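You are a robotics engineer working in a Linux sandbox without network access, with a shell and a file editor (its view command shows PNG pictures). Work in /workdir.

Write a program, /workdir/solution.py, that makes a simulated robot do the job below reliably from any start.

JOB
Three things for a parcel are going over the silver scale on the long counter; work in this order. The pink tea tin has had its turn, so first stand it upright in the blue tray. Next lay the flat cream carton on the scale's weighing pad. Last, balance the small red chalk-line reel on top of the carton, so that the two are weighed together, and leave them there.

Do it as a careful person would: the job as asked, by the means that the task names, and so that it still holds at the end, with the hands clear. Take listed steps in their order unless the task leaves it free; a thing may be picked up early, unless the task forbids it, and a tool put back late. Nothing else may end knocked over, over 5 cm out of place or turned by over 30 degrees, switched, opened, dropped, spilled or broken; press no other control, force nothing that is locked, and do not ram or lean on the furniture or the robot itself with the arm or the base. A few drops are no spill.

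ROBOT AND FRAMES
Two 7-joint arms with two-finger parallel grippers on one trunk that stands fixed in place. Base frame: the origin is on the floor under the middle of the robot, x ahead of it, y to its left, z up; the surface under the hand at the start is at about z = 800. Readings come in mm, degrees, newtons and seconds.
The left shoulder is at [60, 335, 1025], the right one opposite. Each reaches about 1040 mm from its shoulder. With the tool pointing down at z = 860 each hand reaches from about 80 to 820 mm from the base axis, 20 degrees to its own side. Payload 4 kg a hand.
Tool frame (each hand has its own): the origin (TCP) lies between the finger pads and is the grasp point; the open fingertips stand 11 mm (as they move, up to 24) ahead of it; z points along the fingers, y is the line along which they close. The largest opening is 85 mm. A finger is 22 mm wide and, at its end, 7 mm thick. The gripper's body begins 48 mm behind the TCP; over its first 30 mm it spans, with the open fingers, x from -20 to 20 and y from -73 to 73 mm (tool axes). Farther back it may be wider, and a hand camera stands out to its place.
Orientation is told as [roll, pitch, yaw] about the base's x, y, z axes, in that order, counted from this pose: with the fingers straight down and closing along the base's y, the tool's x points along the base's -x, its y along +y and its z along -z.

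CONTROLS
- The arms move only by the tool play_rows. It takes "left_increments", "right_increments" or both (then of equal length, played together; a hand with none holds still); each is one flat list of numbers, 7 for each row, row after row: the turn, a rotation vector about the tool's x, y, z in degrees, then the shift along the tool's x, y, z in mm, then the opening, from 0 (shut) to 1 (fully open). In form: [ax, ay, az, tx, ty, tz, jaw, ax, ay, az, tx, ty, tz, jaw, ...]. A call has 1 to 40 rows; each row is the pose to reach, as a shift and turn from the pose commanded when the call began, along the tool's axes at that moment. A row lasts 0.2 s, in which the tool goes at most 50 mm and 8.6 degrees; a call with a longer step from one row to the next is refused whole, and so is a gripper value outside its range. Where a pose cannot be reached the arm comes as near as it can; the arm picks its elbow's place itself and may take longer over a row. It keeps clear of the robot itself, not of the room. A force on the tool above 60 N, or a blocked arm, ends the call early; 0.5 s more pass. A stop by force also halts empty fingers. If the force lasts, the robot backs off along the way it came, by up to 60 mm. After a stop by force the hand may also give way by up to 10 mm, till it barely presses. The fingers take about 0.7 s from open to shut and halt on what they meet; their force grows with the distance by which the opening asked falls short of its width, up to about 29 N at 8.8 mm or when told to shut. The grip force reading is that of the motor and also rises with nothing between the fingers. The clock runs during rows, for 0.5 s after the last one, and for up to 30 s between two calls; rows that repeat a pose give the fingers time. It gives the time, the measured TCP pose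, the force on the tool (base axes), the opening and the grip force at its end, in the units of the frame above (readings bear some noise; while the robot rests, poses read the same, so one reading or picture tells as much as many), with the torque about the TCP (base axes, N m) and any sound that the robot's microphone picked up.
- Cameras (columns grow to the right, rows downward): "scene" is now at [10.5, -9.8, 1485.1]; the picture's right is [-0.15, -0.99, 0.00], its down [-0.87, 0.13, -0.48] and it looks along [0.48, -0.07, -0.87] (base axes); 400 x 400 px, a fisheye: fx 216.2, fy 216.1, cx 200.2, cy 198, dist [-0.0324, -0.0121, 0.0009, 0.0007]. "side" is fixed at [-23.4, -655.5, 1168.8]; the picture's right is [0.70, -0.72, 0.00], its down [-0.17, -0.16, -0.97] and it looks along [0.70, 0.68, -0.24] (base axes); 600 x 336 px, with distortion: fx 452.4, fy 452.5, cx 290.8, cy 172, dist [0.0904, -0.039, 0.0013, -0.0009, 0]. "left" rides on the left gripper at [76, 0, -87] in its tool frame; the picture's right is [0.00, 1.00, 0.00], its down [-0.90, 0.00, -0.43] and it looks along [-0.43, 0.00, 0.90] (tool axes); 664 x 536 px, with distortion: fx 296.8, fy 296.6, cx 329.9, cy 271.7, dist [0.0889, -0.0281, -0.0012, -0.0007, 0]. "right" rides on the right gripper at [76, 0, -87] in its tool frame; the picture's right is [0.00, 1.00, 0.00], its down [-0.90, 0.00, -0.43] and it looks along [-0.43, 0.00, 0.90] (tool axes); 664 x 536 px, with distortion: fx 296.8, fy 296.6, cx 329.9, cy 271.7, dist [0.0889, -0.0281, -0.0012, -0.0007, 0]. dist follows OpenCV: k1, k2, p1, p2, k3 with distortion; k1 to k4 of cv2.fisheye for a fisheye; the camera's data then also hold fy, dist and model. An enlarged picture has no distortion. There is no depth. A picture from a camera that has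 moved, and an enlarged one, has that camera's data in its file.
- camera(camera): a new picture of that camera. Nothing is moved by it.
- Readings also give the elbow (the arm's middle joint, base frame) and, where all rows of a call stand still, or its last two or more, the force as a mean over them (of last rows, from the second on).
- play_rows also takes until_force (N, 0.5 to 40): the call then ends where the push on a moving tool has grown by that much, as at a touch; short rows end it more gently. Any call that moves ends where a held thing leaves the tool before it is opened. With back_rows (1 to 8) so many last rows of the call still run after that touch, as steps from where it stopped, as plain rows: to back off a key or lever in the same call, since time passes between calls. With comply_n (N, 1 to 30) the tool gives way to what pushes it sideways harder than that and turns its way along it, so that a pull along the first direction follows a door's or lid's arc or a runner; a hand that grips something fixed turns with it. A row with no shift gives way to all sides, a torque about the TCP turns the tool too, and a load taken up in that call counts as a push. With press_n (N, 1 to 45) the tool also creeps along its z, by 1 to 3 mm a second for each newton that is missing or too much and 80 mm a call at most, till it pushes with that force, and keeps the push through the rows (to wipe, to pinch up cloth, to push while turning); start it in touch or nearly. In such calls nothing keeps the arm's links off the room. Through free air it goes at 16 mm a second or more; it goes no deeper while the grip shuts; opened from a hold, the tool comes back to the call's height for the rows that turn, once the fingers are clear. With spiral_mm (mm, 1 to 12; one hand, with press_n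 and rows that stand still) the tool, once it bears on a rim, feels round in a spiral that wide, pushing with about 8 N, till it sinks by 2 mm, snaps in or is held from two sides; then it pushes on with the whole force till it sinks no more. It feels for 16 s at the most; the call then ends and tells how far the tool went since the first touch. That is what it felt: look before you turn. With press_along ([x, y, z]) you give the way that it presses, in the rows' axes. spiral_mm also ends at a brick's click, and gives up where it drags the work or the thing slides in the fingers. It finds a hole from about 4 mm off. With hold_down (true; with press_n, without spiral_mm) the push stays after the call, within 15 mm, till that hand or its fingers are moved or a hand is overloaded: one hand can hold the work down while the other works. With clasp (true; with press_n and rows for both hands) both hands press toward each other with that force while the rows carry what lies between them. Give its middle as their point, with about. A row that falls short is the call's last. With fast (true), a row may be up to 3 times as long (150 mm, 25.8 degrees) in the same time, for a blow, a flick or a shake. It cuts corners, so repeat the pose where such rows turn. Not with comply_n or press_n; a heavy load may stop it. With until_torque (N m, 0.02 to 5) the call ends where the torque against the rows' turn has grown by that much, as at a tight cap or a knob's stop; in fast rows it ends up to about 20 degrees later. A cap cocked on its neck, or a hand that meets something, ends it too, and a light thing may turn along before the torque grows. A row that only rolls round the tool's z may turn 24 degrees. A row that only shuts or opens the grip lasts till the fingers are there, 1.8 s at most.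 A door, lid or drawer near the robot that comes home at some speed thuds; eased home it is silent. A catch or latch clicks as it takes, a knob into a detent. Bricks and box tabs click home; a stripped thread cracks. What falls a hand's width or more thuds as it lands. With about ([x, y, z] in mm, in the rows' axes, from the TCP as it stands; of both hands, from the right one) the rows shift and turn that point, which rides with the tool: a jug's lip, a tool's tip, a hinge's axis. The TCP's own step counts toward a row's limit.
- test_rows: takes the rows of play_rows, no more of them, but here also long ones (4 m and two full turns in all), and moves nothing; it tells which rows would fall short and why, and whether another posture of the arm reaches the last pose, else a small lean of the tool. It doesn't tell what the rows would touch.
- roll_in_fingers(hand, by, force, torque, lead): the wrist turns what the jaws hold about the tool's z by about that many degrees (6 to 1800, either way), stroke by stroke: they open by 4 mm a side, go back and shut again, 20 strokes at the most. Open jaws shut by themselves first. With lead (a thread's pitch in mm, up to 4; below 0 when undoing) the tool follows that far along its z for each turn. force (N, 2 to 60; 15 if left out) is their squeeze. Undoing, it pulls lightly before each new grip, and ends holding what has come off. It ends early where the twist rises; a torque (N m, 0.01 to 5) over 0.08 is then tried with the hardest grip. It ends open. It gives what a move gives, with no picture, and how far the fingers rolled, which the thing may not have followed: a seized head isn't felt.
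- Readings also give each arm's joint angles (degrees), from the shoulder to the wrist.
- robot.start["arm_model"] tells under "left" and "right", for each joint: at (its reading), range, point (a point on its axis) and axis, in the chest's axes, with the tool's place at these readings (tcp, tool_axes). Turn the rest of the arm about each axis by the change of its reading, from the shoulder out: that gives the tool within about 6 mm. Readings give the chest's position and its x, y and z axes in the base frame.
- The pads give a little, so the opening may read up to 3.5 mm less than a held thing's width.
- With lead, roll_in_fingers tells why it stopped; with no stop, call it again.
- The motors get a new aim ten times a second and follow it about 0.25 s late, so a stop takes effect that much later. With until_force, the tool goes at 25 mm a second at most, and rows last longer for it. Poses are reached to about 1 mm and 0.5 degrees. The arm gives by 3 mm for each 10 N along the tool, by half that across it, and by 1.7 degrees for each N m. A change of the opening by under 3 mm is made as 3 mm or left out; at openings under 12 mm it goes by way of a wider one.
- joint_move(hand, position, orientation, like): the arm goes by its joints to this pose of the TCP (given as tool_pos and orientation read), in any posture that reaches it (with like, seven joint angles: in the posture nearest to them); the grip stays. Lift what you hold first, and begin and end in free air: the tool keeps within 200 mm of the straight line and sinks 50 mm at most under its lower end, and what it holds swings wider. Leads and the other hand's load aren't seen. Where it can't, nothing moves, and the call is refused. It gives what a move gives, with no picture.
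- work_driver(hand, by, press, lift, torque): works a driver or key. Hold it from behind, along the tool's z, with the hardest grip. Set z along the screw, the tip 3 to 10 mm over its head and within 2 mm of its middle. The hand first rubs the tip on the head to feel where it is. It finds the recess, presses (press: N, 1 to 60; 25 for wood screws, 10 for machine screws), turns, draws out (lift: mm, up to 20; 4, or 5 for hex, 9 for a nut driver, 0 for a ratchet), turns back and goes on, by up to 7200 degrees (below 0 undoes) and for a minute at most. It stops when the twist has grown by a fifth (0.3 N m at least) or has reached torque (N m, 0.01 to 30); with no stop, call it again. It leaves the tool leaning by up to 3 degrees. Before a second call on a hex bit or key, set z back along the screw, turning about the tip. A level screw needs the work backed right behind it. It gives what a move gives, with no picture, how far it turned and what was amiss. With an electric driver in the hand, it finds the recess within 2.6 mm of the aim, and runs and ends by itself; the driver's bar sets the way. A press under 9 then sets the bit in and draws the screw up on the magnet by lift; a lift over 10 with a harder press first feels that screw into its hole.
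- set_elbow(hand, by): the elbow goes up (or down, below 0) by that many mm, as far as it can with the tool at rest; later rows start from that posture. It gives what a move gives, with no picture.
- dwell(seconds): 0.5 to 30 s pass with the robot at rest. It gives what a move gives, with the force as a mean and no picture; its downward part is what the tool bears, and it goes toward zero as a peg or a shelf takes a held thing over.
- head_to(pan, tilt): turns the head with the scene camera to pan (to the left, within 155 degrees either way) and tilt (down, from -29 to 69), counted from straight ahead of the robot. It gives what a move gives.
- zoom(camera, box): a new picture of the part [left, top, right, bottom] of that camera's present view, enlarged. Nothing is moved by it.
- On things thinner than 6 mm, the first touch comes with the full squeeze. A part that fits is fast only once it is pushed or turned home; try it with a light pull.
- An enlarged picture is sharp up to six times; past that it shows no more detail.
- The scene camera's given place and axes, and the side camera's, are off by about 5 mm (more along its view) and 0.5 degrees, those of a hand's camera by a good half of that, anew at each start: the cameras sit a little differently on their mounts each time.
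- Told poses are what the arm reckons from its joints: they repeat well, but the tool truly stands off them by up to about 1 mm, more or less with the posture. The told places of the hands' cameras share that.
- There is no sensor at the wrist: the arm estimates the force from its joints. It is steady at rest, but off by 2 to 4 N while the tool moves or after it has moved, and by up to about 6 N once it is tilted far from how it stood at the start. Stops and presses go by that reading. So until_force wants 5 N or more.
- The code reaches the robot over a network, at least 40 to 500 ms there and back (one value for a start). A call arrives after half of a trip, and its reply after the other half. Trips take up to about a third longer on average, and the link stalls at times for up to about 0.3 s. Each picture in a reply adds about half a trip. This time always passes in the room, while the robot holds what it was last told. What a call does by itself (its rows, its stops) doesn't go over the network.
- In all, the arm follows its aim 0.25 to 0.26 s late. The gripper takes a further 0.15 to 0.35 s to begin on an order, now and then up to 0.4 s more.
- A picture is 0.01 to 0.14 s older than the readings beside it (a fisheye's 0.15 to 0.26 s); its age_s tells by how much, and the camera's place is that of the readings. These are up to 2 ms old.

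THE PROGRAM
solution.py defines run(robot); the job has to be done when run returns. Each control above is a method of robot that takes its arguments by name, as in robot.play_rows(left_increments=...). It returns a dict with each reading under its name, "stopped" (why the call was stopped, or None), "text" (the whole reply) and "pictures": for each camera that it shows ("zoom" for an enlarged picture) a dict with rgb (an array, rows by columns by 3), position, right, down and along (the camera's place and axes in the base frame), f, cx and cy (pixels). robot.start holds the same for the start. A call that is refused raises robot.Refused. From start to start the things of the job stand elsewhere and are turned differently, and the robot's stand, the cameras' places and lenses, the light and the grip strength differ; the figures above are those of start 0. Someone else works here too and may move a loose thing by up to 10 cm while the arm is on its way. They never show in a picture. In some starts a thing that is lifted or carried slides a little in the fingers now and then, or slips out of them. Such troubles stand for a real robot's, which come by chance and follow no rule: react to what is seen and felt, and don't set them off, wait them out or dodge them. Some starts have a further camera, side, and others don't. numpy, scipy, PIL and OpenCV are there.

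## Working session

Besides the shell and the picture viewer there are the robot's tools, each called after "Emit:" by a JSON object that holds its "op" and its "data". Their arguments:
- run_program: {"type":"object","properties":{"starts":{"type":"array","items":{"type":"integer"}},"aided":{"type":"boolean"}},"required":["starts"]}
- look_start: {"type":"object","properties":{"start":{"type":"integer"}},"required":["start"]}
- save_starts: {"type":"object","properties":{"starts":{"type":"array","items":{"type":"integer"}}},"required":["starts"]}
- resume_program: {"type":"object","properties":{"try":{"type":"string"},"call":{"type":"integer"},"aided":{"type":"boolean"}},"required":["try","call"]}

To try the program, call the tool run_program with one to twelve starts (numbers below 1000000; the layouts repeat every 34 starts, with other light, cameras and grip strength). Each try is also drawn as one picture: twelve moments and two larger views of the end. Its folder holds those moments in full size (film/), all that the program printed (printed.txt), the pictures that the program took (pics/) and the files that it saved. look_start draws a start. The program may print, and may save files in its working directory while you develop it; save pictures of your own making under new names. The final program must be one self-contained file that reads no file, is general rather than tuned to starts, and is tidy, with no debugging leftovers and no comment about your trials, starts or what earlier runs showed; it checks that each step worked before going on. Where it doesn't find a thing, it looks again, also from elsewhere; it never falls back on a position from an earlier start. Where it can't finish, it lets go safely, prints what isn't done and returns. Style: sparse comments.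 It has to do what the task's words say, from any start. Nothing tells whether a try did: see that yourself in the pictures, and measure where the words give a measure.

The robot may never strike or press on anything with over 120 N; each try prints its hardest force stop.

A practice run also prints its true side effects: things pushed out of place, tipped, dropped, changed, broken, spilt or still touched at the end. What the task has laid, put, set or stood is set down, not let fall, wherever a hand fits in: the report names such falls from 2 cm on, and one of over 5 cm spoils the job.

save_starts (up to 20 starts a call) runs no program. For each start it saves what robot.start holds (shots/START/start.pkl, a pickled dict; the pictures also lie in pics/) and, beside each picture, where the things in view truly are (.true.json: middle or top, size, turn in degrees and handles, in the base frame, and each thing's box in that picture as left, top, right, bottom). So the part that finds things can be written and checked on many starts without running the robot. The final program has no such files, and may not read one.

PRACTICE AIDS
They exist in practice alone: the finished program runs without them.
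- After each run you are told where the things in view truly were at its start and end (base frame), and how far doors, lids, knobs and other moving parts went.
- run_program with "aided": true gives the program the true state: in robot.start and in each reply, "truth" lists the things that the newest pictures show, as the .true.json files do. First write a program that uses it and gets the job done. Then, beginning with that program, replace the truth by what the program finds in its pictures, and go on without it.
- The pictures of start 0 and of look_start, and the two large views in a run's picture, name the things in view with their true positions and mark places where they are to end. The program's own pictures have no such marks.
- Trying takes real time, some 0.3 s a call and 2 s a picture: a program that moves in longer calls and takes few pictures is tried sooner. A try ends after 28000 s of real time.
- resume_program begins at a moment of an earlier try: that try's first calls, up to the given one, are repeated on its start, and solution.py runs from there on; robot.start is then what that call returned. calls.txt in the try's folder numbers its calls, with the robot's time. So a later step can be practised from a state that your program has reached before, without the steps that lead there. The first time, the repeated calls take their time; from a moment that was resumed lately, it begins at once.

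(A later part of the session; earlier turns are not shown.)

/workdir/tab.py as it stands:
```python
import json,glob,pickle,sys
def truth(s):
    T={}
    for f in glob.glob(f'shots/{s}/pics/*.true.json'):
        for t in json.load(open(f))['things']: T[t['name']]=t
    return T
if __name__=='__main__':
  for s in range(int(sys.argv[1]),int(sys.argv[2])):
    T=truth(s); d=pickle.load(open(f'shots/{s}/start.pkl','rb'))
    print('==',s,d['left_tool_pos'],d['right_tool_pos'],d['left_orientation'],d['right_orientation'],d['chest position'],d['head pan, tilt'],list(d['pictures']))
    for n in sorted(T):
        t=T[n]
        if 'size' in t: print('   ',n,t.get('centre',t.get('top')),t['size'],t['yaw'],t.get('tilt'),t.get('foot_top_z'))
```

```bash
cd /workdir; python3 - <<'E'
from tab import truth
import pickle
for s in range(40):
    T=truth(s); d=pickle.load(open(f'shots/{s}/start.pkl','rb'))
    def f(n):
        t=T.get(n)
        return '%4d,%4d,%4d'%(t['centre'][0],t['centre'][1],t['yaw']) if t else '   --   '
    print(s,'tin',f('tea tin'),'|tray',f('parts tray'),'|hinge',f('concealed hinge'),'|cart',f('small carton'),'|reel',f('chalk line reel'),'side' in d['pictures'],[n for n in T if n not in('tea tin','parts tray','small carton','chalk line reel','lid','parts scale','parts scale pan','concealed hinge','concealed hinge arm','parts scale tare button','disc sander switch','disc sander','rubbing stone')])
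E
python3 - <<'E'
import cv2,numpy as np
for cam in ['left','right']:
  for k in range(2):
    ims=[]
    for s in range(k*12,k*12+12):
        im=cv2.imread(f'/workdir/shots/{s}/pics/000_{cam}.png')[:440]
        im=cv2.resize(im,None,fx=0.75,fy=0.75,interpolation=cv2.INTER_AREA)
        cv2.putText(im,str(s),(5,25),0,0.9,(0,255,255),2)
        ims.append(im)
    cv2.imwrite(f'/workdir/pics/m_{cam}{k}.png',np.vstack([np.hstack(ims[i*3:i*3+3]) for i in range(4)]))
E
```

```text
0 tin  498,  43, -90 |tray  480, 263,   0 |hinge  397, 232,  -2 |cart  699,-212, -21 |reel  517,-151,  15 True []
1 tin  548, 108, -90 |tray  513, 350,   1 |hinge  430, 318,  -1 |cart  561,-190,  22 |reel  413,-182,  28 True []
2 tin  459, -50, -90 |tray  480, 237,  82 |hinge  499, 151,  81 |cart  543,-245, 122 |reel  380,-246, 135 True []
3 tin  448,  89, -90 |tray  411, 289, 173 |hinge  497, 309, 171 |cart  502, -83,-146 |reel  500,-202, -96 True []
4 tin  448,  68, -90 |tray  499, 308, -89 |hinge  467, 390, -91 |cart  597,-351,-111 |reel  384,-148,  57 True ['water level tube']
5 tin  498, 136, -90 |tray  480, 356,   0 |hinge  397, 325,  -2 |cart  480,-122, 163 |reel  423,   4, 148 True ['water level tube']
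6 tin  548,  61, -90 |tray  477, 271, 174 |hinge  563, 293, 172 |cart  689,-293,  95 |reel  548,-179, 164 True []
7 tin  548,  89, -90 |tray  530, 309,   0 |hinge  447, 278,  -2 |cart  546,-165,  28 |reel  462, -44, 125 True []
8 tin  448,  73, -90 |tray  430, 293,   0 |hinge  347, 262,  -2 |cart  596,-235, 160 |reel  331,-259, 142 True []
9 tin  498, 106, -90 |tray  411, 326,   1 |hinge  329, 293,   0 |cart  557,-128,  31 |reel  574, -29,-165 True []
10 tin  498, 107, -90 |tray  480, 327,   0 |hinge  397, 296,  -2 |cart  524,-204,  69 |reel  426, -63,  74 True ['wad of brown packing']
11 tin  498,  46, -90 |tray  447, 282,-150 |hinge  504, 350,-152 |cart  572,-128, 109 |reel  417,-180,-141 True []
12 tin  448,  30, -90 |tray  371, 274,  87 |hinge  398, 190,  86 |cart  659,-272,-106 |reel  354,-210,-105 True ['water level tube']
13 tin  448,  89, -90 |tray  339, 342, -75 |hinge  287, 414, -76 |cart  645,-253,  46 |reel  439, -61, -98 True []
14 tin  420,   0, -90 |tray  408, 288, -49 |hinge  330, 331, -51 |cart  622,-248, 136 |reel  352,-257,   8 True ['water level tube']
15 tin  498, 234, -90 |tray  480, 454,   0 |hinge  397, 423,  -2 |cart  534,  77,  11 |reel  374, -55,-109 True []
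16 tin  498,  34, -90 |tray  440, 306,-175 |hinge  520, 344,-177 |cart  705,-215, 173 |reel  365, -98, -95 True []
17 tin  498, 157, -90 |tray  480, 377,   0 |hinge  397, 346,  -2 |cart  535, -82, -46 |reel  369,-245, 158 True []
18 tin  548, 189, -90 |tray  530, 409,   0 |hinge  447, 378,  -2 |cart  613,  15, -17 |reel  486,-158,-118 True []
19 tin  498, -11, -90 |tray  471, 260,-141 |hinge  516, 336,-142 |cart  447,-209,  89 |reel  373,-216, -80 True []
20 tin  448, 176, -90 |tray  430, 396,   0 |hinge  347, 365,  -2 |cart  537,  12,  56 |reel  462,-147,  67 True ['water level tube']
21 tin  448, 124, -90 |tray  430, 344,   0 |hinge  347, 313,  -2 |cart  468,-134, -55 |reel  323,-259, 135 True []
22 tin  448,  94, -90 |tray  430, 314,   0 |hinge  347, 283,  -2 |cart  532, -89, 178 |reel  399,-231,   4 True []
23 tin  448, 139, -90 |tray  430, 359,   0 |hinge  347, 328,  -2 |cart  407,-235,  29 |reel  468, -55,-165 True []
24 tin  548,  60, -90 |tray  530, 280,   0 |hinge  447, 249,  -2 |cart  769,-248, -46 |reel  448,-247,  84 True []
25 tin  448, 135, -90 |tray  430, 355,   0 |hinge  347, 324,  -2 |cart  636,-204, -20 |reel  419,-162, -30 True ['yellow bowl']
26 tin  548,  89, -90 |tray  445, 358, -95 |hinge  422, 443, -97 |cart  733,-212, 116 |reel  506,-205, 125 True []
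27 tin  498,  74, -90 |tray  416, 308, 171 |hinge  503, 326, 170 |cart  556,-245, -11 |reel  379,-197, -21 True []
28 tin  548, 143, -90 |tray  530, 363,   0 |hinge  447, 332,  -2 |cart  633,-148,   6 |reel  455,  -2,  16 True []
29 tin  498,  79, -90 |tray  480, 299,   0 |hinge  397, 268,  -2 |cart  406,-199,  -1 |reel  528,-255, 122 True []
30 tin  498, 120, -90 |tray  480, 340,   0 |hinge  397, 309,  -2 |cart  440,-132,-153 |reel  553,-174,  29 True []
31 tin  548,  61, -90 |tray  511, 259,-177 |hinge  592, 295,-178 |cart  616,-144, -76 |reel  531,-248, -79 True []
32 tin  548, 107, -90 |tray  530, 327,   0 |hinge  447, 296,  -2 |cart  601,-224, 129 |reel  624, -85, 102 True []
33 tin  498, 149, -90 |tray  480, 369,   0 |hinge  397, 338,  -2 |cart  575,-139,  33 |reel  459,-158,-105 True []
34 tin  498,  43, -90 |tray  480, 263,   0 |hinge  397, 232,  -2 |cart  699,-212, -21 |reel  517,-151,  15 True []
35 tin  548, 108, -90 |tray  513, 350,   1 |hinge  430, 318,  -1 |cart  561,-190,  22 |reel  413,-182,  28 True []
36 tin  459, -50, -90 |tray  480, 237,  82 |hinge  499, 151,  81 |cart  543,-245, 122 |reel  380,-246, 135 True ['water level tube']
37 tin  448,  89, -90 |tray  411, 289, 173 |hinge  497, 309, 171 |cart  502, -83,-146 |reel  500,-202, -96 True []
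38 tin  448,  68, -90 |tray  499, 308, -89 |hinge    --    |cart  597,-351,-111 |reel  384,-148,  57 True ['water level tube']
39 tin  498, 136, -90 |tray  480, 356,   0 |hinge  397, 325,  -2 |cart  480,-122, 163 |reel  423,   4, 148 True []
```

View /workdir/pics/m_left0.png

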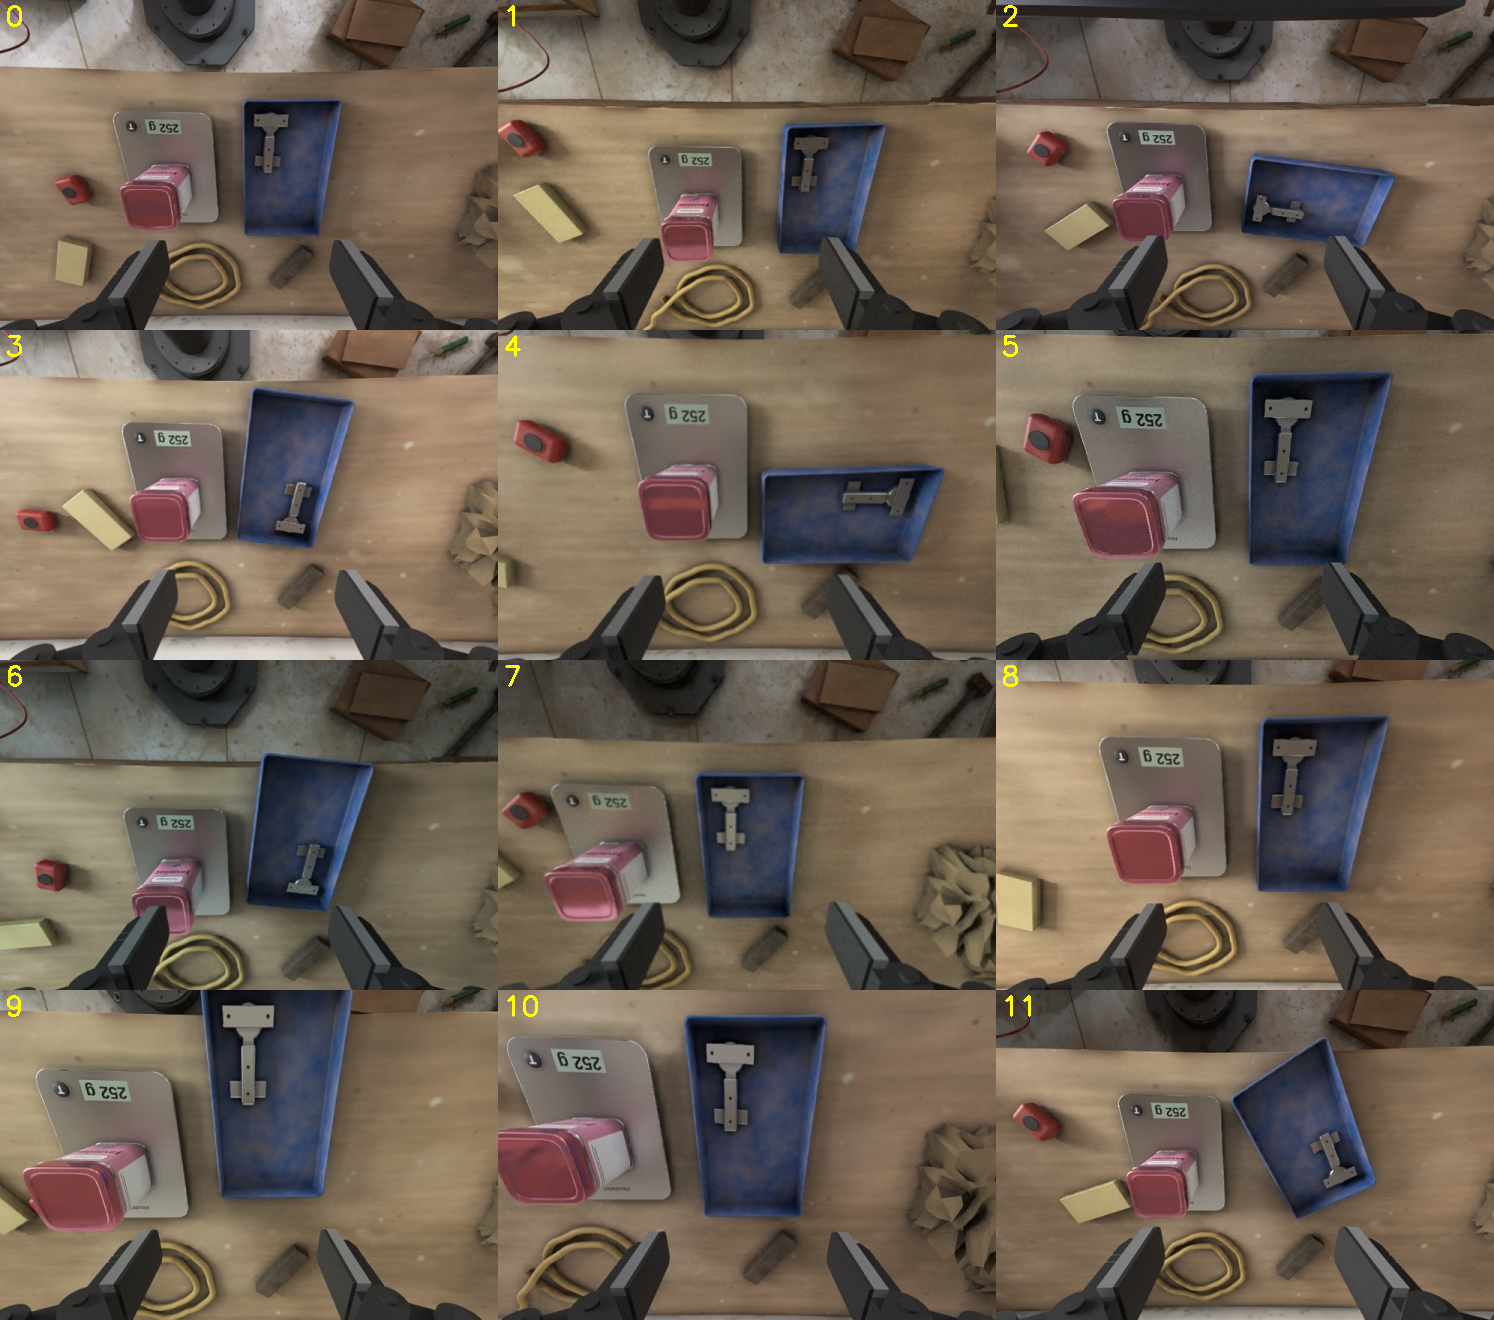

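View /workdir/pics/m_right1.png

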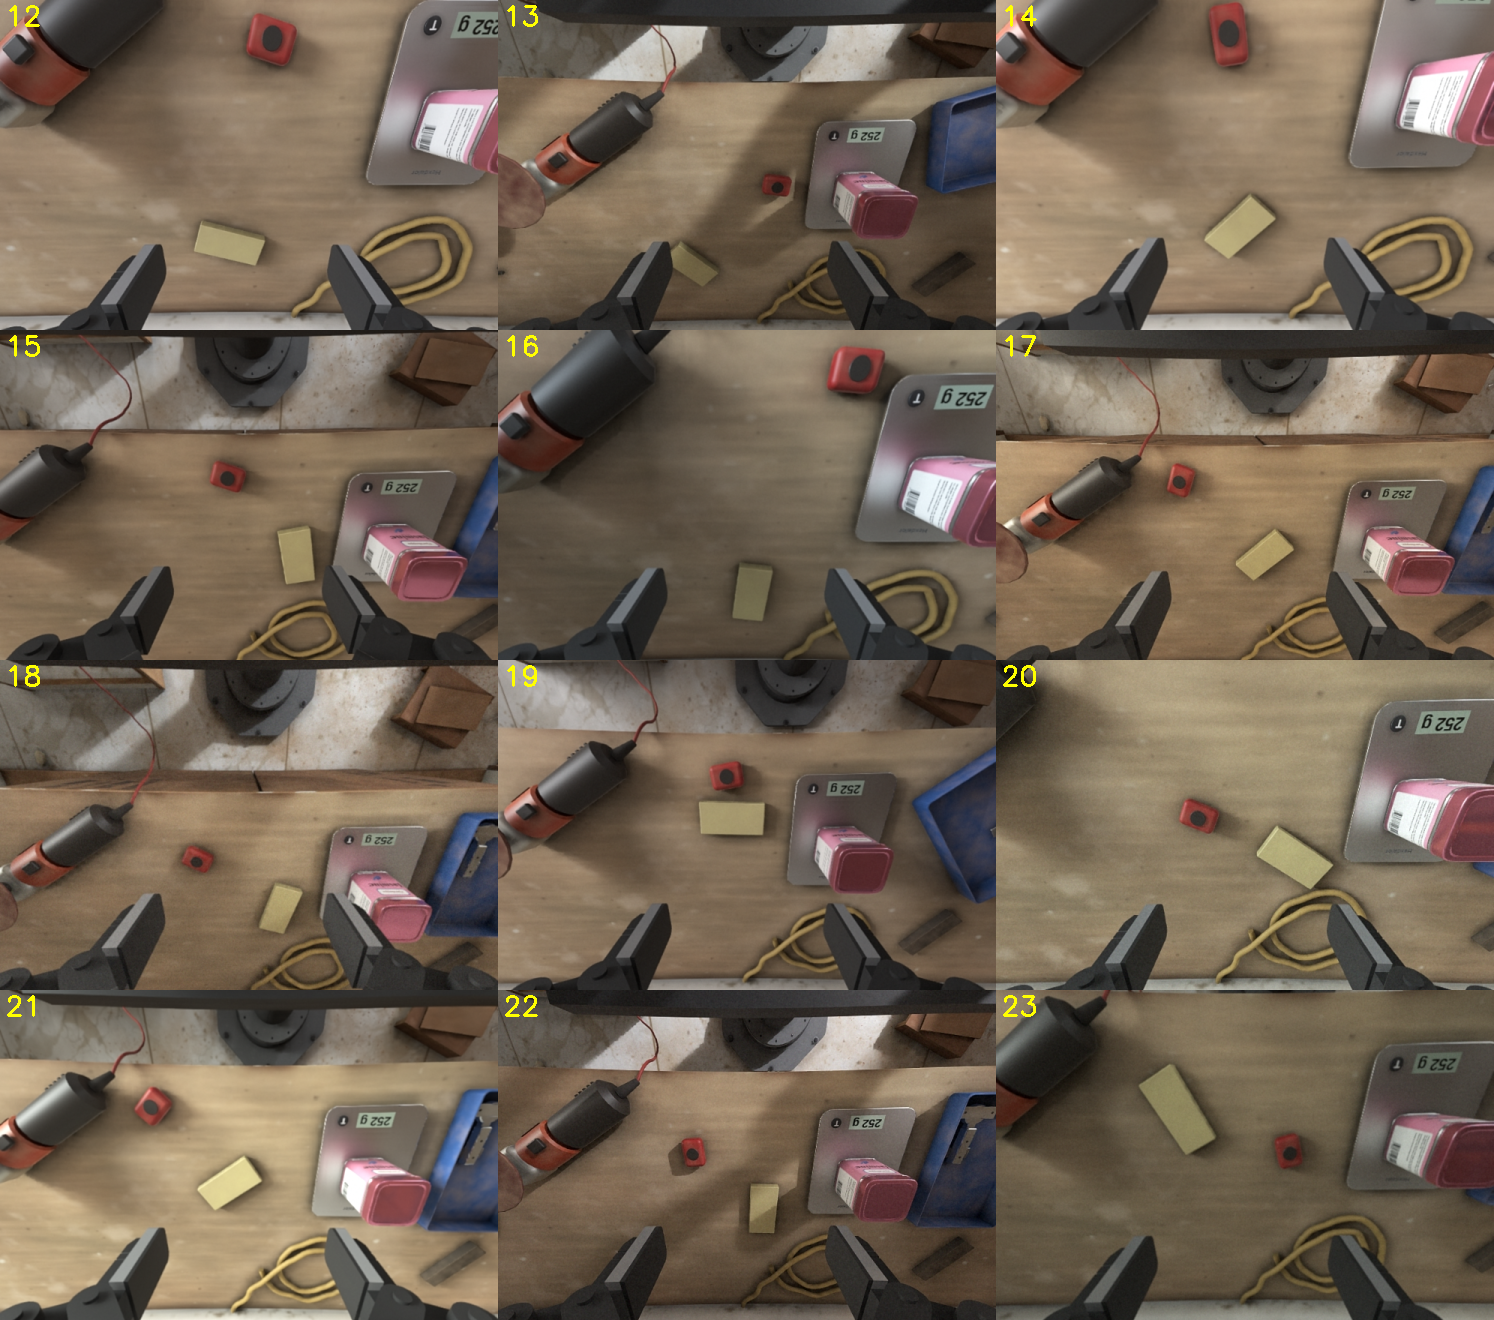

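```bash
cd /workdir; cat > solution.py <<'E'
import numpy as np, pickle
from scipy.spatial.transform import Rotation as Rot
DOWN = np.diag([-1.0, 1.0, -1.0])
def attitude(yaw, lean=0.0):
    return Rot.from_euler('z', yaw, degrees=True).as_matrix() @ Rot.from_euler('y', lean, degrees=True).as_matrix() @ DOWN
def tip(w): return 11 + np.sqrt(57.15**2-(w/2-4.9)**2)-43
class B:
    def __init__(s, robot):
        s.r=robot; s.last=robot.start; s.jaw={'left':1.0,'right':1.0}; s.T={}; s.note(robot.start); s.shots=[]
    def note(s,rep):
        if 'left_tool_pos' in rep: s.last=rep
        tr=rep.get('truth')
        if tr:
            for t in (tr['things'] if isinstance(tr,dict) and 'things' in tr else tr): s.T[t['name']]=t
    def pose(s,h):
        return np.array(s.last[h+'_tool_pos'],float), Rot.from_euler('xyz',s.last[h+'_orientation'],degrees=True).as_matrix()@DOWN
    def rows(s,h,p,R,step,turn,jaw):
        p0,R0=s.pose(h)
        d=R0.T@(np.array(p)-p0); rv=Rot.from_matrix(R0.T@R).as_rotvec(degrees=True)
        n=int(max(1,np.ceil(np.linalg.norm(d)/step),np.ceil(np.linalg.norm(rv)/turn)))
        return [float(v) for k in range(1,n+1) for v in (*(rv*k/n),*(d*k/n),jaw)]
    def go(s,h,p,R,step=40,turn=7,**kw):
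        rep=s.r.play_rows(**{h+'_increments':s.rows(h,p,R,step,turn,s.jaw[h])},**kw); s.note(rep)
        q,Q=s.pose(h)
        print('go',h,np.round(p,1),'err',np.round(q-p,1),round(np.degrees(Rot.from_matrix(Q.T@R).magnitude()),1),rep['stopped'],rep[h+'_ft_force'],rep[h+'_gripper_width'],rep[h+'_grasp_force'],rep[h+'_joint angles'],list(rep.get('pictures',{})),rep['clock'])
        return rep
    def grip(s,h,w):
        s.jaw[h]=w/85
        rep=s.r.play_rows(**{h+'_increments':[0,0,0,0,0,0,w/85]*2}); s.note(rep)
        print('grip',w,rep[h+'_gripper_width'],rep[h+'_grasp_force'],rep[h+'_ft_force'],rep['clock'])
    def cam(s,c):
        rep=s.r.camera(camera=c); s.note(rep); return rep
def run(robot):
    print(type(robot.start['truth']), str(robot.start['truth'])[:300])
    b=B(robot)
    tin=np.array(b.T['tea tin']['centre']); tray=b.T['parts tray']; hinge=np.array(b.T['concealed hinge']['centre'])
    pan=tin.copy()
    rep=b.go('left',np.array([tray['centre'][0]+20,tray['centre'][1]+60,1150]),attitude(0))
    print(rep['text']); 
    rep=b.cam('left'); print(rep['text'], list(rep))
    R=attitude(-90,68)
    print(R)
    g=np.array([tin[0],tin[1]-14,818+70])
    pre=g-np.array([0,70,0])
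    print(robot.test_rows(right_increments=b.rows('right',pre+[0,0,120],R,40,7,1))['text'])
    b.go('right',pre+[0,0,120],R); b.cam('right')
    b.go('right',pre,R); b.cam('right'); b.cam('left')
    robot.zoom(camera='side',box=[130,100,330,300])
    b.go('right',g,R,step=10,until_force=8); b.cam('right'); b.cam('left')
    robot.zoom(camera='side',box=[130,100,330,300])
    b.grip('right',60); b.cam('right')
    b.go('right',g+[0,0,36],R,step=12); b.cam('right')
    a=np.radians(tray['yaw']); u=np.array([np.cos(a),np.sin(a),0]); c=np.array(tray['centre'])
    if (hinge-c)@u>0: u=-u
    tgt=c+u*58; 
    q=np.array([tgt[0],tgt[1]-14,g[2]+36])
    b.go('right',q,R,step=25); b.cam('right'); b.cam('left')
    b.go('right',q-[0,0,38],R,step=12)
    rep=b.go('right',q-[0,0,58],R,step=2,until_force=6); print(rep['text'])
    b.grip('right',85); b.cam('right')
    p,_=b.pose('right')
    b.go('right',p-[0,70,0],R,step=15); b.cam('right')
    b.go('right',p-[0,70,-150],R)
    b.go('left',np.array([400,400,1150]),attitude(0)); b.cam('left')
    for name,w,h,base in (('small carton',60,18,818),('chalk line reel',40,26,836)):
        t=b.T[name]; c=np.array(t['centre']); yaw=(t['yaw']-10)%180-170
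        R=attitude(yaw)
        b.go('right',np.array([c[0],c[1],1000]),R); b.cam('right')
        b.grip('right',w+16)
        b.go('right',np.array([c[0],c[1],880]),R); b.cam('right')
        z=800+3+tip(w)
        b.go('right',np.array([c[0],c[1],z]),R,step=5,until_force=8); b.cam('right')
        for k in (3,6): b.grip('right',w+3-k)
        b.cam('right')
        b.go('right',np.array([c[0],c[1],z+base-800+18]),R,step=12); b.cam('right')
        R=attitude(-90)
        b.go('right',np.array([pan[0],pan[1],z+base-800+18]),R,step=25); b.cam('right'); b.cam('left')
        rep=b.go('right',np.array([pan[0],pan[1],z+base-800-6]),R,step=2,until_force=5); print(rep['text'])
        b.grip('right',w+16)
        b.go('right',np.array([pan[0],pan[1],1000]),R); b.cam('right')
E
```

```text
(no output)
```

Emit:
{"op": "run_program", "data": {"starts": [0], "aided": true}}

```text
start 0: the program ran to its end; ended at 78 s after 67 calls; force stops 0; side effects: none; picture: runs/003_start0/film.png
truly, at the start (base frame, mm): tea tin middle [498.0, 43.0, 874.0], turned -90.0 degrees; parts tray middle [480.0, 263.0, 820.0], turned 0.0 degrees; small carton middle [699.0, -212.0, 809.0], turned -21.0 degrees; parts scale pan top [498.0, 43.0, 818.0], turned -90.0 degrees; chalk line reel middle [517.0, -151.0, 813.0], turned 15.0 degrees; lid middle [498.0, 43.0, 925.0], turned -90.0 degrees; parts scale tare button middle [394.0, -12.0, 819.0], slid to -0.0 (shut 0.0, open 2.0); concealed hinge arm middle [444.0, 231.0, 811.0], turned to -0.0 degrees (shut 0.0, open 100.0); concealed hinge middle [397.0, 232.0, 810.0], turned -2.0 degrees; parts scale middle [480.0, 43.0, 809.0], turned -90.0 degrees; disc sander switch middle [426.0, -470.0, 871.0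], slid to 0.0 (shut 0.0, open 12.0); disc sander middle [423.0, -464.0, 856.0], turned -58.0 degrees
truly, at the end (base frame, mm): tea tin middle [537.0, 264.0, 860.0], turned -90.0 degrees; parts tray middle [480.0, 263.0, 820.0], turned 0.0 degrees; small carton middle [498.0, 43.0, 827.0], turned -90.0 degrees; parts scale pan top [498.0, 43.0, 818.0], turned -90.0 degrees; chalk line reel middle [498.0, 43.0, 849.0], turned 90.0 degrees; parts scale middle [480.0, 43.0, 809.0], turned -90.0 degrees; parts scale tare button middle [394.0, -12.0, 819.0], slid to -0.0 (shut 0.0, open 2.0); lid middle [537.0, 264.0, 911.0], turned -90.0 degrees; concealed hinge arm middle [444.0, 231.0, 811.0], turned to -0.0 degrees (shut 0.0, open 100.0); concealed hinge middle [397.0, 232.0, 810.0], turned -2.0 degrees; water level tube middle [784.0, 27.0, 808.0]; rubbing stone middle [722.0, 297.0, 810.0], turned -35.0 degrees; wad of brown packing middle [570.0, 700.0, 870.0], turned -90.0 degrees
truly, parts that move: parts scale tare button slides from 0 (shut) to 2 (open) mm: -0 at the start, -0 to -0 on the way, -0 at the end; concealed hinge arm turns from 0 (shut) to 100 (open) degrees: -0 at the start, -0 to -0 on the way, -0 at the end; disc sander switch slides from 0 (shut) to 12 (open) mm: 0 at the start, 0 to 0 on the way, 0 at the end
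s much as was asked; the commanded pose now lies on the row's line, as far along as the tool got
grip 76 76.3 0.1 [2.2, 0.5, -0.5] 52.8
go right [ 498.   43. 1000.] err [0.9 0.1 0.1] 0.6 None [1.0, -1.4, 1.1] 76.3 0.0 [44.2, 38.8, 8.9, 59.3, -6.0, 82.2, 54.0] [] 54.6
go right [ 517. -151. 1000.] err [-0.7  0.1  0.4] 0.4 None [0.9, -1.4, -0.2] 76.3 0.1 [39.9, 28.3, 30.1, 80.7, -14.4, 75.0, 5.8] [] 57.7
grip 56 56.4 0.1 [0.5, -1.6, 0.0] 59.3
go right [ 517. -151.  880.] err [ 0.  -0.6  0.1] 0.3 None [1.3, -1.9, -0.1] 56.4 0.0 [37.9, 35.5, 26.3, 92.4, -17.8, 56.4, 8.9] [] 60.8
go right [ 517.  -151.   826.1] err [0.7 0.1 0.1] 0.4 None [2.3, -2.2, -0.6] 56.4 0.1 [37.0, 40.3, 24.9, 95.5, -20.9, 48.9, 11.9] [] 63.9
grip 40 40.5 0.0 [2.2, -2.2, -0.5] 65.5
grip 37 40.0 18.7 [1.9, -1.8, 0.0] 67.1
go right [ 517.  -151.   880.1] err [-0.2  0.   0.5] 0.2 None [3.0, -1.0, -1.2] 40.0 18.5 [37.9, 35.3, 26.4, 92.7, -18.1, 56.1, 9.3] [] 69.0
go right [498.   43.  880.1] err [ 0.1  0.1 -0.5] 0.1 None [0.9, -1.3, -0.6] 40.0 18.9 [43.4, 44.0, 6.2, 72.1, -4.9, 64.1, 53.1] [] 72.0
go right [498.   43.  856.1] err [-0.2 -0.1  6.2] 0.3 stopped in row 11 (right hand): the force on the tool changed by as much as was asked; the commanded pose now lies on the row's line, as far along as the tool got [1.6, -1.8, -0.5] 40.0 19.3 [43.6, 45.3, 6.1, 73.0, -4.7, 62.2, 52.8] [] 75.2
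clock: 75.2
left_tool_pos: [400.0, 400.1, 1150.6]
left_orientation: [0.1, 0.0, 0.0]
left_ft_force: [0.0, -1.3, -0.4]
left_ft_torque: [0.18, -0.03, 0.08]
left_gripper_width: 85.2
left_grasp_force: 0.2
left_joint angles: [-68.9, 15.2, -75.3, 81.2, 14.8, 94.7, 175.4]
left_elbow: [88.0, 431.0, 1432.1]
right_tool_pos: [497.8, 42.9, 862.3]
right_orientation: [-0.1, -0.3, -90.1]
right_ft_force: [1.6, -1.8, -0.5]
right_ft_torque: [0.27, 0.38, 0.12]
right_gripper_width: 40.0
right_grasp_force: 19.3
right_joint angles: [43.6, 45.3, 6.1, 73.0, -4.7, 62.2, 52.8]
right_elbow: [281.1, -126.9, 1320.1]
right joints allow a turn about the tool's z of: [260.0, -160.0]
chest position: [-0.2, -0.0, 1024.8]
chest axes: [[1.0, 0.0, 0.0], [0.0, 1.0, 0.0], [0.0, 0.0, 1.0]]
head pan, tilt: [-8.4, 61.0]
stopped in row 11 (right hand): the force on the tool changed by as much as was asked; the commanded pose now lies on the row's line, as far along as the tool got
grip 56 56.4 0.1 [1.9, -1.5, -0.7] 76.7
go right [ 498.   43. 1000.] err [ 0.4 -1.   0.3] 0.3 None [0.8, -1.9, -0.8] 56.4 0.1 [42.8, 38.6, 5.4, 59.3, -3.2, 82.1, 52.2] [] 78.1
```

View /workdir/runs/003_start0/film.png

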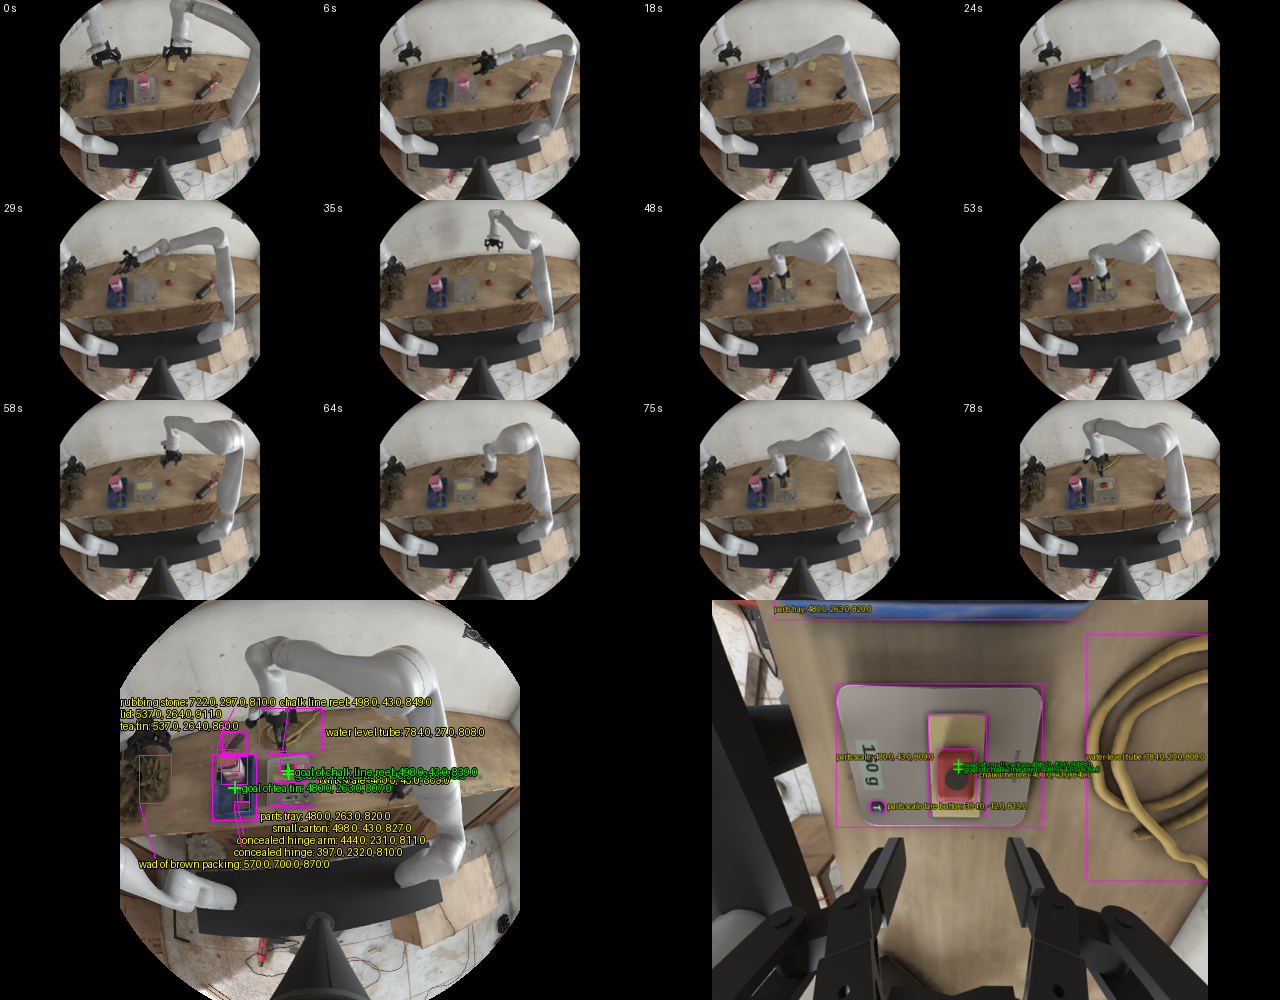

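```bash
cd /workdir; ls runs/003_start0 runs/003_start0/pics runs/003_start0/film | tr '\n' ' '; grep -v '^left_\|^right_\|^chest\|^head' runs/003_start0/printed.txt | cut -c1-330
```

```text
runs/003_start0: calls.txt film film.png pics printed.txt solution.py  runs/003_start0/film: 00_0s.png 01_6s.png 02_18s.png 03_24s.png 04_29s.png 05_35s.png 06_48s.png 07_53s.png 08_58s.png 09_64s.png 10_75s.png 11_78s.png  runs/003_start0/pics: 000_left.json 000_left.png 000_right.json 000_right.png 000_scene.json 000_scene.png 000_side.json 000_side.png 002_left.json 002_left.png 006_right.json 006_right.png 008_right.json 008_right.png 009_left.json 009_left.png 010_zoom.json 010_zoom.png 013_right.json 013_right.png 014_left.json 014_left.png 015_zoom.json 015_zoom.png 017_right.json 017_right.png 019_right.json 019_right.png 022_right.json 022_right.png 023_left.json 023_left.png 028_right.json 028_right.png 030_right.json 030_right.png 034_left.json 034_left.png 036_right.json 036_right.png 040_right.json 040_right.png 042_right.json 042_right.png 046_right.json 046_right.png 048_right.json 048_right.png 051_right.json 051_right.png 052_left.json 052_left.png 057_right.json 057_right.png 059_right.json 059_right.png 063_right.json 063_right.png 066_right.json 066_right.png 069_right.json 069_right.png 072_right.json 072_right.png 074_right.json 074_right.png 075_left.json 075_left.png 080_right.json 080_right.png <class 'list'> [{'name': 'tea tin', 'centre': [498.0, 43.0, 874.0], 'size': [74.0, 74.0, 113.0], 'yaw': -90.0, 'tilt': 0, 'foot_top_z': [818.0, 931.0]}, {'name': 'parts tray', 'centre': [480.0, 263.0, 820.0], 'size': [260.0, 160.0, 40.0], 'yaw': 0.0, 'tilt': 0, 'foot_top_z': [800.0, 840.0]}, {'name': 'small carton
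go left [ 500.  323. 1150.] err [0.  0.8 0.1] 0.2 None [-0.1, -0.5, -1.0] 85.2 0.0 [-13.8, 19.3, -22.6, 65.5, 7.2, 96.6, 173.2] [] 1.4
clock: 1.4
left joints allow a turn about the tool's z of: [0.0, -360.0]
taken ['stopped', 'text', 'taken', 'truth', 'pictures']
[[-8.31793730e-17  1.00000000e+00 -2.05876173e-16]
 [ 3.74606593e-01  2.22044605e-16  9.27183855e-01]
 [ 9.27183855e-01  0.00000000e+00 -3.74606593e-01]]
every row is in reach
go right [ 498.  -41. 1008.] err [ 0.6 -0.4 -0.1] 0.1 None [1.3, 1.1, 1.8] 85.2 0.0 [-25.6, 42.3, -39.5, 105.1, -59.4, 51.6, 129.5] [] 5.7
go right [498. -41. 888.] err [-0.8  0.7  0.2] 0.1 None [1.7, 1.5, 0.5] 85.2 0.1 [-24.2, 57.8, -37.7, 107.7, -62.6, 42.5, 146.8] [] 7.2
go right [498.  29. 888.] err [ 0.3 -0.1 -0.1] 0.2 None [3.0, 2.4, 0.6] 85.2 0.1 [-17.3, 59.9, -41.9, 106.3, -69.0, 34.7, 148.2] [] 11.3
grip 60 73.6 28.6 [3.0, 2.2, 0.7] 13.4
go right [498.  29. 924.] err [ 0.  -0.5 -0.2] 0.2 None [3.3, 1.9, -3.9] 73.6 28.4 [-17.5, 55.0, -42.0, 106.0, -67.1, 37.3, 142.4] [] 15.1
go right [538. 249. 924.] err [0.7 0.8 0.8] 0.2 None [2.4, -0.1, -1.8] 73.6 28.9 [11.0, 62.3, -39.6, 80.3, -68.8, 28.1, 127.3] [] 17.7
go right [538. 249. 886.] err [ 0.  -1.  -0.5] 0.2 None [2.7, 2.0, -2.7] 73.6 29.0 [10.1, 67.0, -41.2, 81.1, -72.3, 25.9, 135.1] [] 19.7
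go right [538. 249. 866.] err [-0.4  0.9  7.2] 0.2 stopped in row 10 (right hand): the force on the tool changed by as much as was asked; the commanded pose now lies on the row's line, as far along as the tool got [2.7, 1.5, -1.2] 73.6 28.4 [10.1, 68.7, -41.8, 80.7, -72.6, 25.4, 136.9] [] 22.6
clock: 22.6
right joints allow a turn about the tool's z of: [310.0, -150.0]
stopped in row 10 (right hand): the force on the tool changed by as much as was asked; the commanded pose now lies on the row's line, as far along as the tool got
grip 85 85.2 0.1 [2.7, 1.8, -1.2] 24.0
go right [537.7 179.8 873.2] err [-0.8 -0.2  0.5] 0.2 None [3.2, 1.6, -0.7] 85.2 0.1 [1.4, 67.0, -42.6, 88.3, -71.1, 28.1, 140.5] [] 25.9
go right [ 537.7  179.8 1023.2] err [ 0.4  0.2 -0.5] 0.2 None [2.1, 1.8, 0.1] 85.2 0.1 [4.4, 48.2, -36.8, 85.6, -64.2, 37.1, 115.8] [] 27.6
go left [ 400  400 1150] err [-0.1  0.2  0.6] 0.2 None [0.4, 0.3, 0.4] 85.2 0.0 [-69.5, 15.1, -75.7, 81.3, 14.7, 94.4, 175.6] [] 29.2
go right [ 699. -212. 1000.] err [-0.2 -1.1  1.5] 0.3 None [0.8, -1.7, -1.1] 85.2 0.0 [8.1, 53.4, -8.5, 30.8, 6.7, 96.0, 146.7] [] 32.9
grip 76 76.3 0.2 [-0.4, -1.1, -0.1] 34.6
go right [ 699. -212.  880.] err [-0.5 -0.3  1.1] 0.1 None [1.2, -1.0, 0.2] 76.3 0.0 [7.9, 55.3, -6.7, 48.7, 5.7, 76.3, 145.9] [] 36.0
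go right [ 699.  -212.   822.3] err [-0.3  0.6 -0.9] 0.2 None [1.7, -0.3, -0.5] 76.3 0.1 [7.8, 58.7, -6.9, 53.0, 6.3, 68.9, 145.4] [] 39.3
grip 60 60.4 0.1 [1.3, -0.4, -0.5] 41.0
grip 57 59.7 5.3 [0.9, -0.2, -0.2] 42.5
go right [ 699.  -212.   858.3] err [-0.1  0.3  0.5] 0.1 None [2.7, -0.9, -1.2] 59.7 5.4 [7.7, 56.5, -7.3, 50.5, 6.4, 73.5, 145.5] [] 44.2
go right [498.   43.  858.3] err [ 0.2 -0.6 -0.3] 0.4 None [2.4, -1.4, -2.1] 59.7 6.1 [45.8, 45.4, 10.4, 74.0, -8.1, 61.2, 55.2] [] 47.7
go right [498.   43.  834.3] err [-0.1  0.2  4.8] 0.2 stopped in row 12 (right hand): the force on the tool changed by as much as was asked; the commanded pose now lies on the row's line, as far along as the tool got [1.9, 0.8, -0.3] 59.7 5.2 [45.4, 46.9, 9.7, 74.9, -8.3, 58.8, 55.5] [] 51.3
clock: 51.3
right joints allow a turn about the tool's z of: [260.0, -160.0]
stopped in row 12 (right hand): the force on the tool changed by as much as was asked; the commanded pose now lies on the row's line, as far along as the tool got
grip 76 76.3 0.1 [2.2, 0.5, -0.5] 52.8
go right [ 498.   43. 1000.] err [0.9 0.1 0.1] 0.6 None [1.0, -1.4, 1.1] 76.3 0.0 [44.2, 38.8, 8.9, 59.3, -6.0, 82.2, 54.0] [] 54.6
go right [ 517. -151. 1000.] err [-0.7  0.1  0.4] 0.4 None [0.9, -1.4, -0.2] 76.3 0.1 [39.9, 28.3, 30.1, 80.7, -14.4, 75.0, 5.8] [] 57.7
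grip 56 56.4 0.1 [0.5, -1.6, 0.0] 59.3
go right [ 517. -151.  880.] err [ 0.  -0.6  0.1] 0.3 None [1.3, -1.9, -0.1] 56.4 0.0 [37.9, 35.5, 26.3, 92.4, -17.8, 56.4, 8.9] [] 60.8
go right [ 517.  -151.   826.1] err [0.7 0.1 0.1] 0.4 None [2.3, -2.2, -0.6] 56.4 0.1 [37.0, 40.3, 24.9, 95.5, -20.9, 48.9, 11.9] [] 63.9
grip 40 40.5 0.0 [2.2, -2.2, -0.5] 65.5
grip 37 40.0 18.7 [1.9, -1.8, 0.0] 67.1
go right [ 517.  -151.   880.1] err [-0.2  0.   0.5] 0.2 None [3.0, -1.0, -1.2] 40.0 18.5 [37.9, 35.3, 26.4, 92.7, -18.1, 56.1, 9.3] [] 69.0
go right [498.   43.  880.1] err [ 0.1  0.1 -0.5] 0.1 None [0.9, -1.3, -0.6] 40.0 18.9 [43.4, 44.0, 6.2, 72.1, -4.9, 64.1, 53.1] [] 72.0
go right [498.   43.  856.1] err [-0.2 -0.1  6.2] 0.3 stopped in row 11 (right hand): the force on the tool changed by as much as was asked; the commanded pose now lies on the row's line, as far along as the tool got [1.6, -1.8, -0.5] 40.0 19.3 [43.6, 45.3, 6.1, 73.0, -4.7, 62.2, 52.8] [] 75.2
clock: 75.2
right joints allow a turn about the tool's z of: [260.0, -160.0]
stopped in row 11 (right hand): the force on the tool changed by as much as was asked; the commanded pose now lies on the row's line, as far along as the tool got
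grip 56 56.4 0.1 [1.9, -1.5, -0.7] 76.7
go right [ 498.   43. 1000.] err [ 0.4 -1.   0.3] 0.3 None [0.8, -1.9, -0.8] 56.4 0.1 [42.8, 38.6, 5.4, 59.3, -3.2, 82.1, 52.2] [] 78.1
```

```bash
cd /workdir; cat > mont.py <<'E'
import cv2,numpy as np,sys,os
def mont(files,out,cols=3,scale=0.75,labels=None):
    ims=[]
    for i,f in enumerate(files):
        im=cv2.imread(f) if isinstance(f,str) else f
        W,H=int(664*scale),int(536*scale)
        k=min(W/im.shape[1],H/im.shape[0])
        im=cv2.resize(im,None,fx=k,fy=k,interpolation=cv2.INTER_AREA)
        c=np.zeros((H,W,3),np.uint8); c[:im.shape[0],:im.shape[1]]=im[:H,:W]
        cv2.putText(c,labels[i] if labels else (os.path.basename(f)[:-4] if isinstance(f,str) else str(i)),(5,20),0,0.6,(0,255,255),2)
        ims.append(c)
    while len(ims)%cols: ims.append(np.zeros_like(ims[0]))
    cv2.imwrite(out,np.vstack([np.hstack(ims[i:i+cols]) for i in range(0,len(ims),cols)]))
if __name__=='__main__':
    mont(sys.argv[2:],sys.argv[1])
E
cd runs/003_start0/pics; python3 /workdir/mont.py /workdir/pics/a.png 006_right.png 008_right.png 009_left.png 013_right.png 015_zoom.png 019_right.png 022_right.png 023_left.png 030_right.png; python3 /workdir/mont.py /workdir/pics/b.png 036_right.png 040_right.png 046_right.png 051_right.png 057_right.png 063_right.png 069_right.png 074_right.png 075_left.png
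```

```text
(no output)
```

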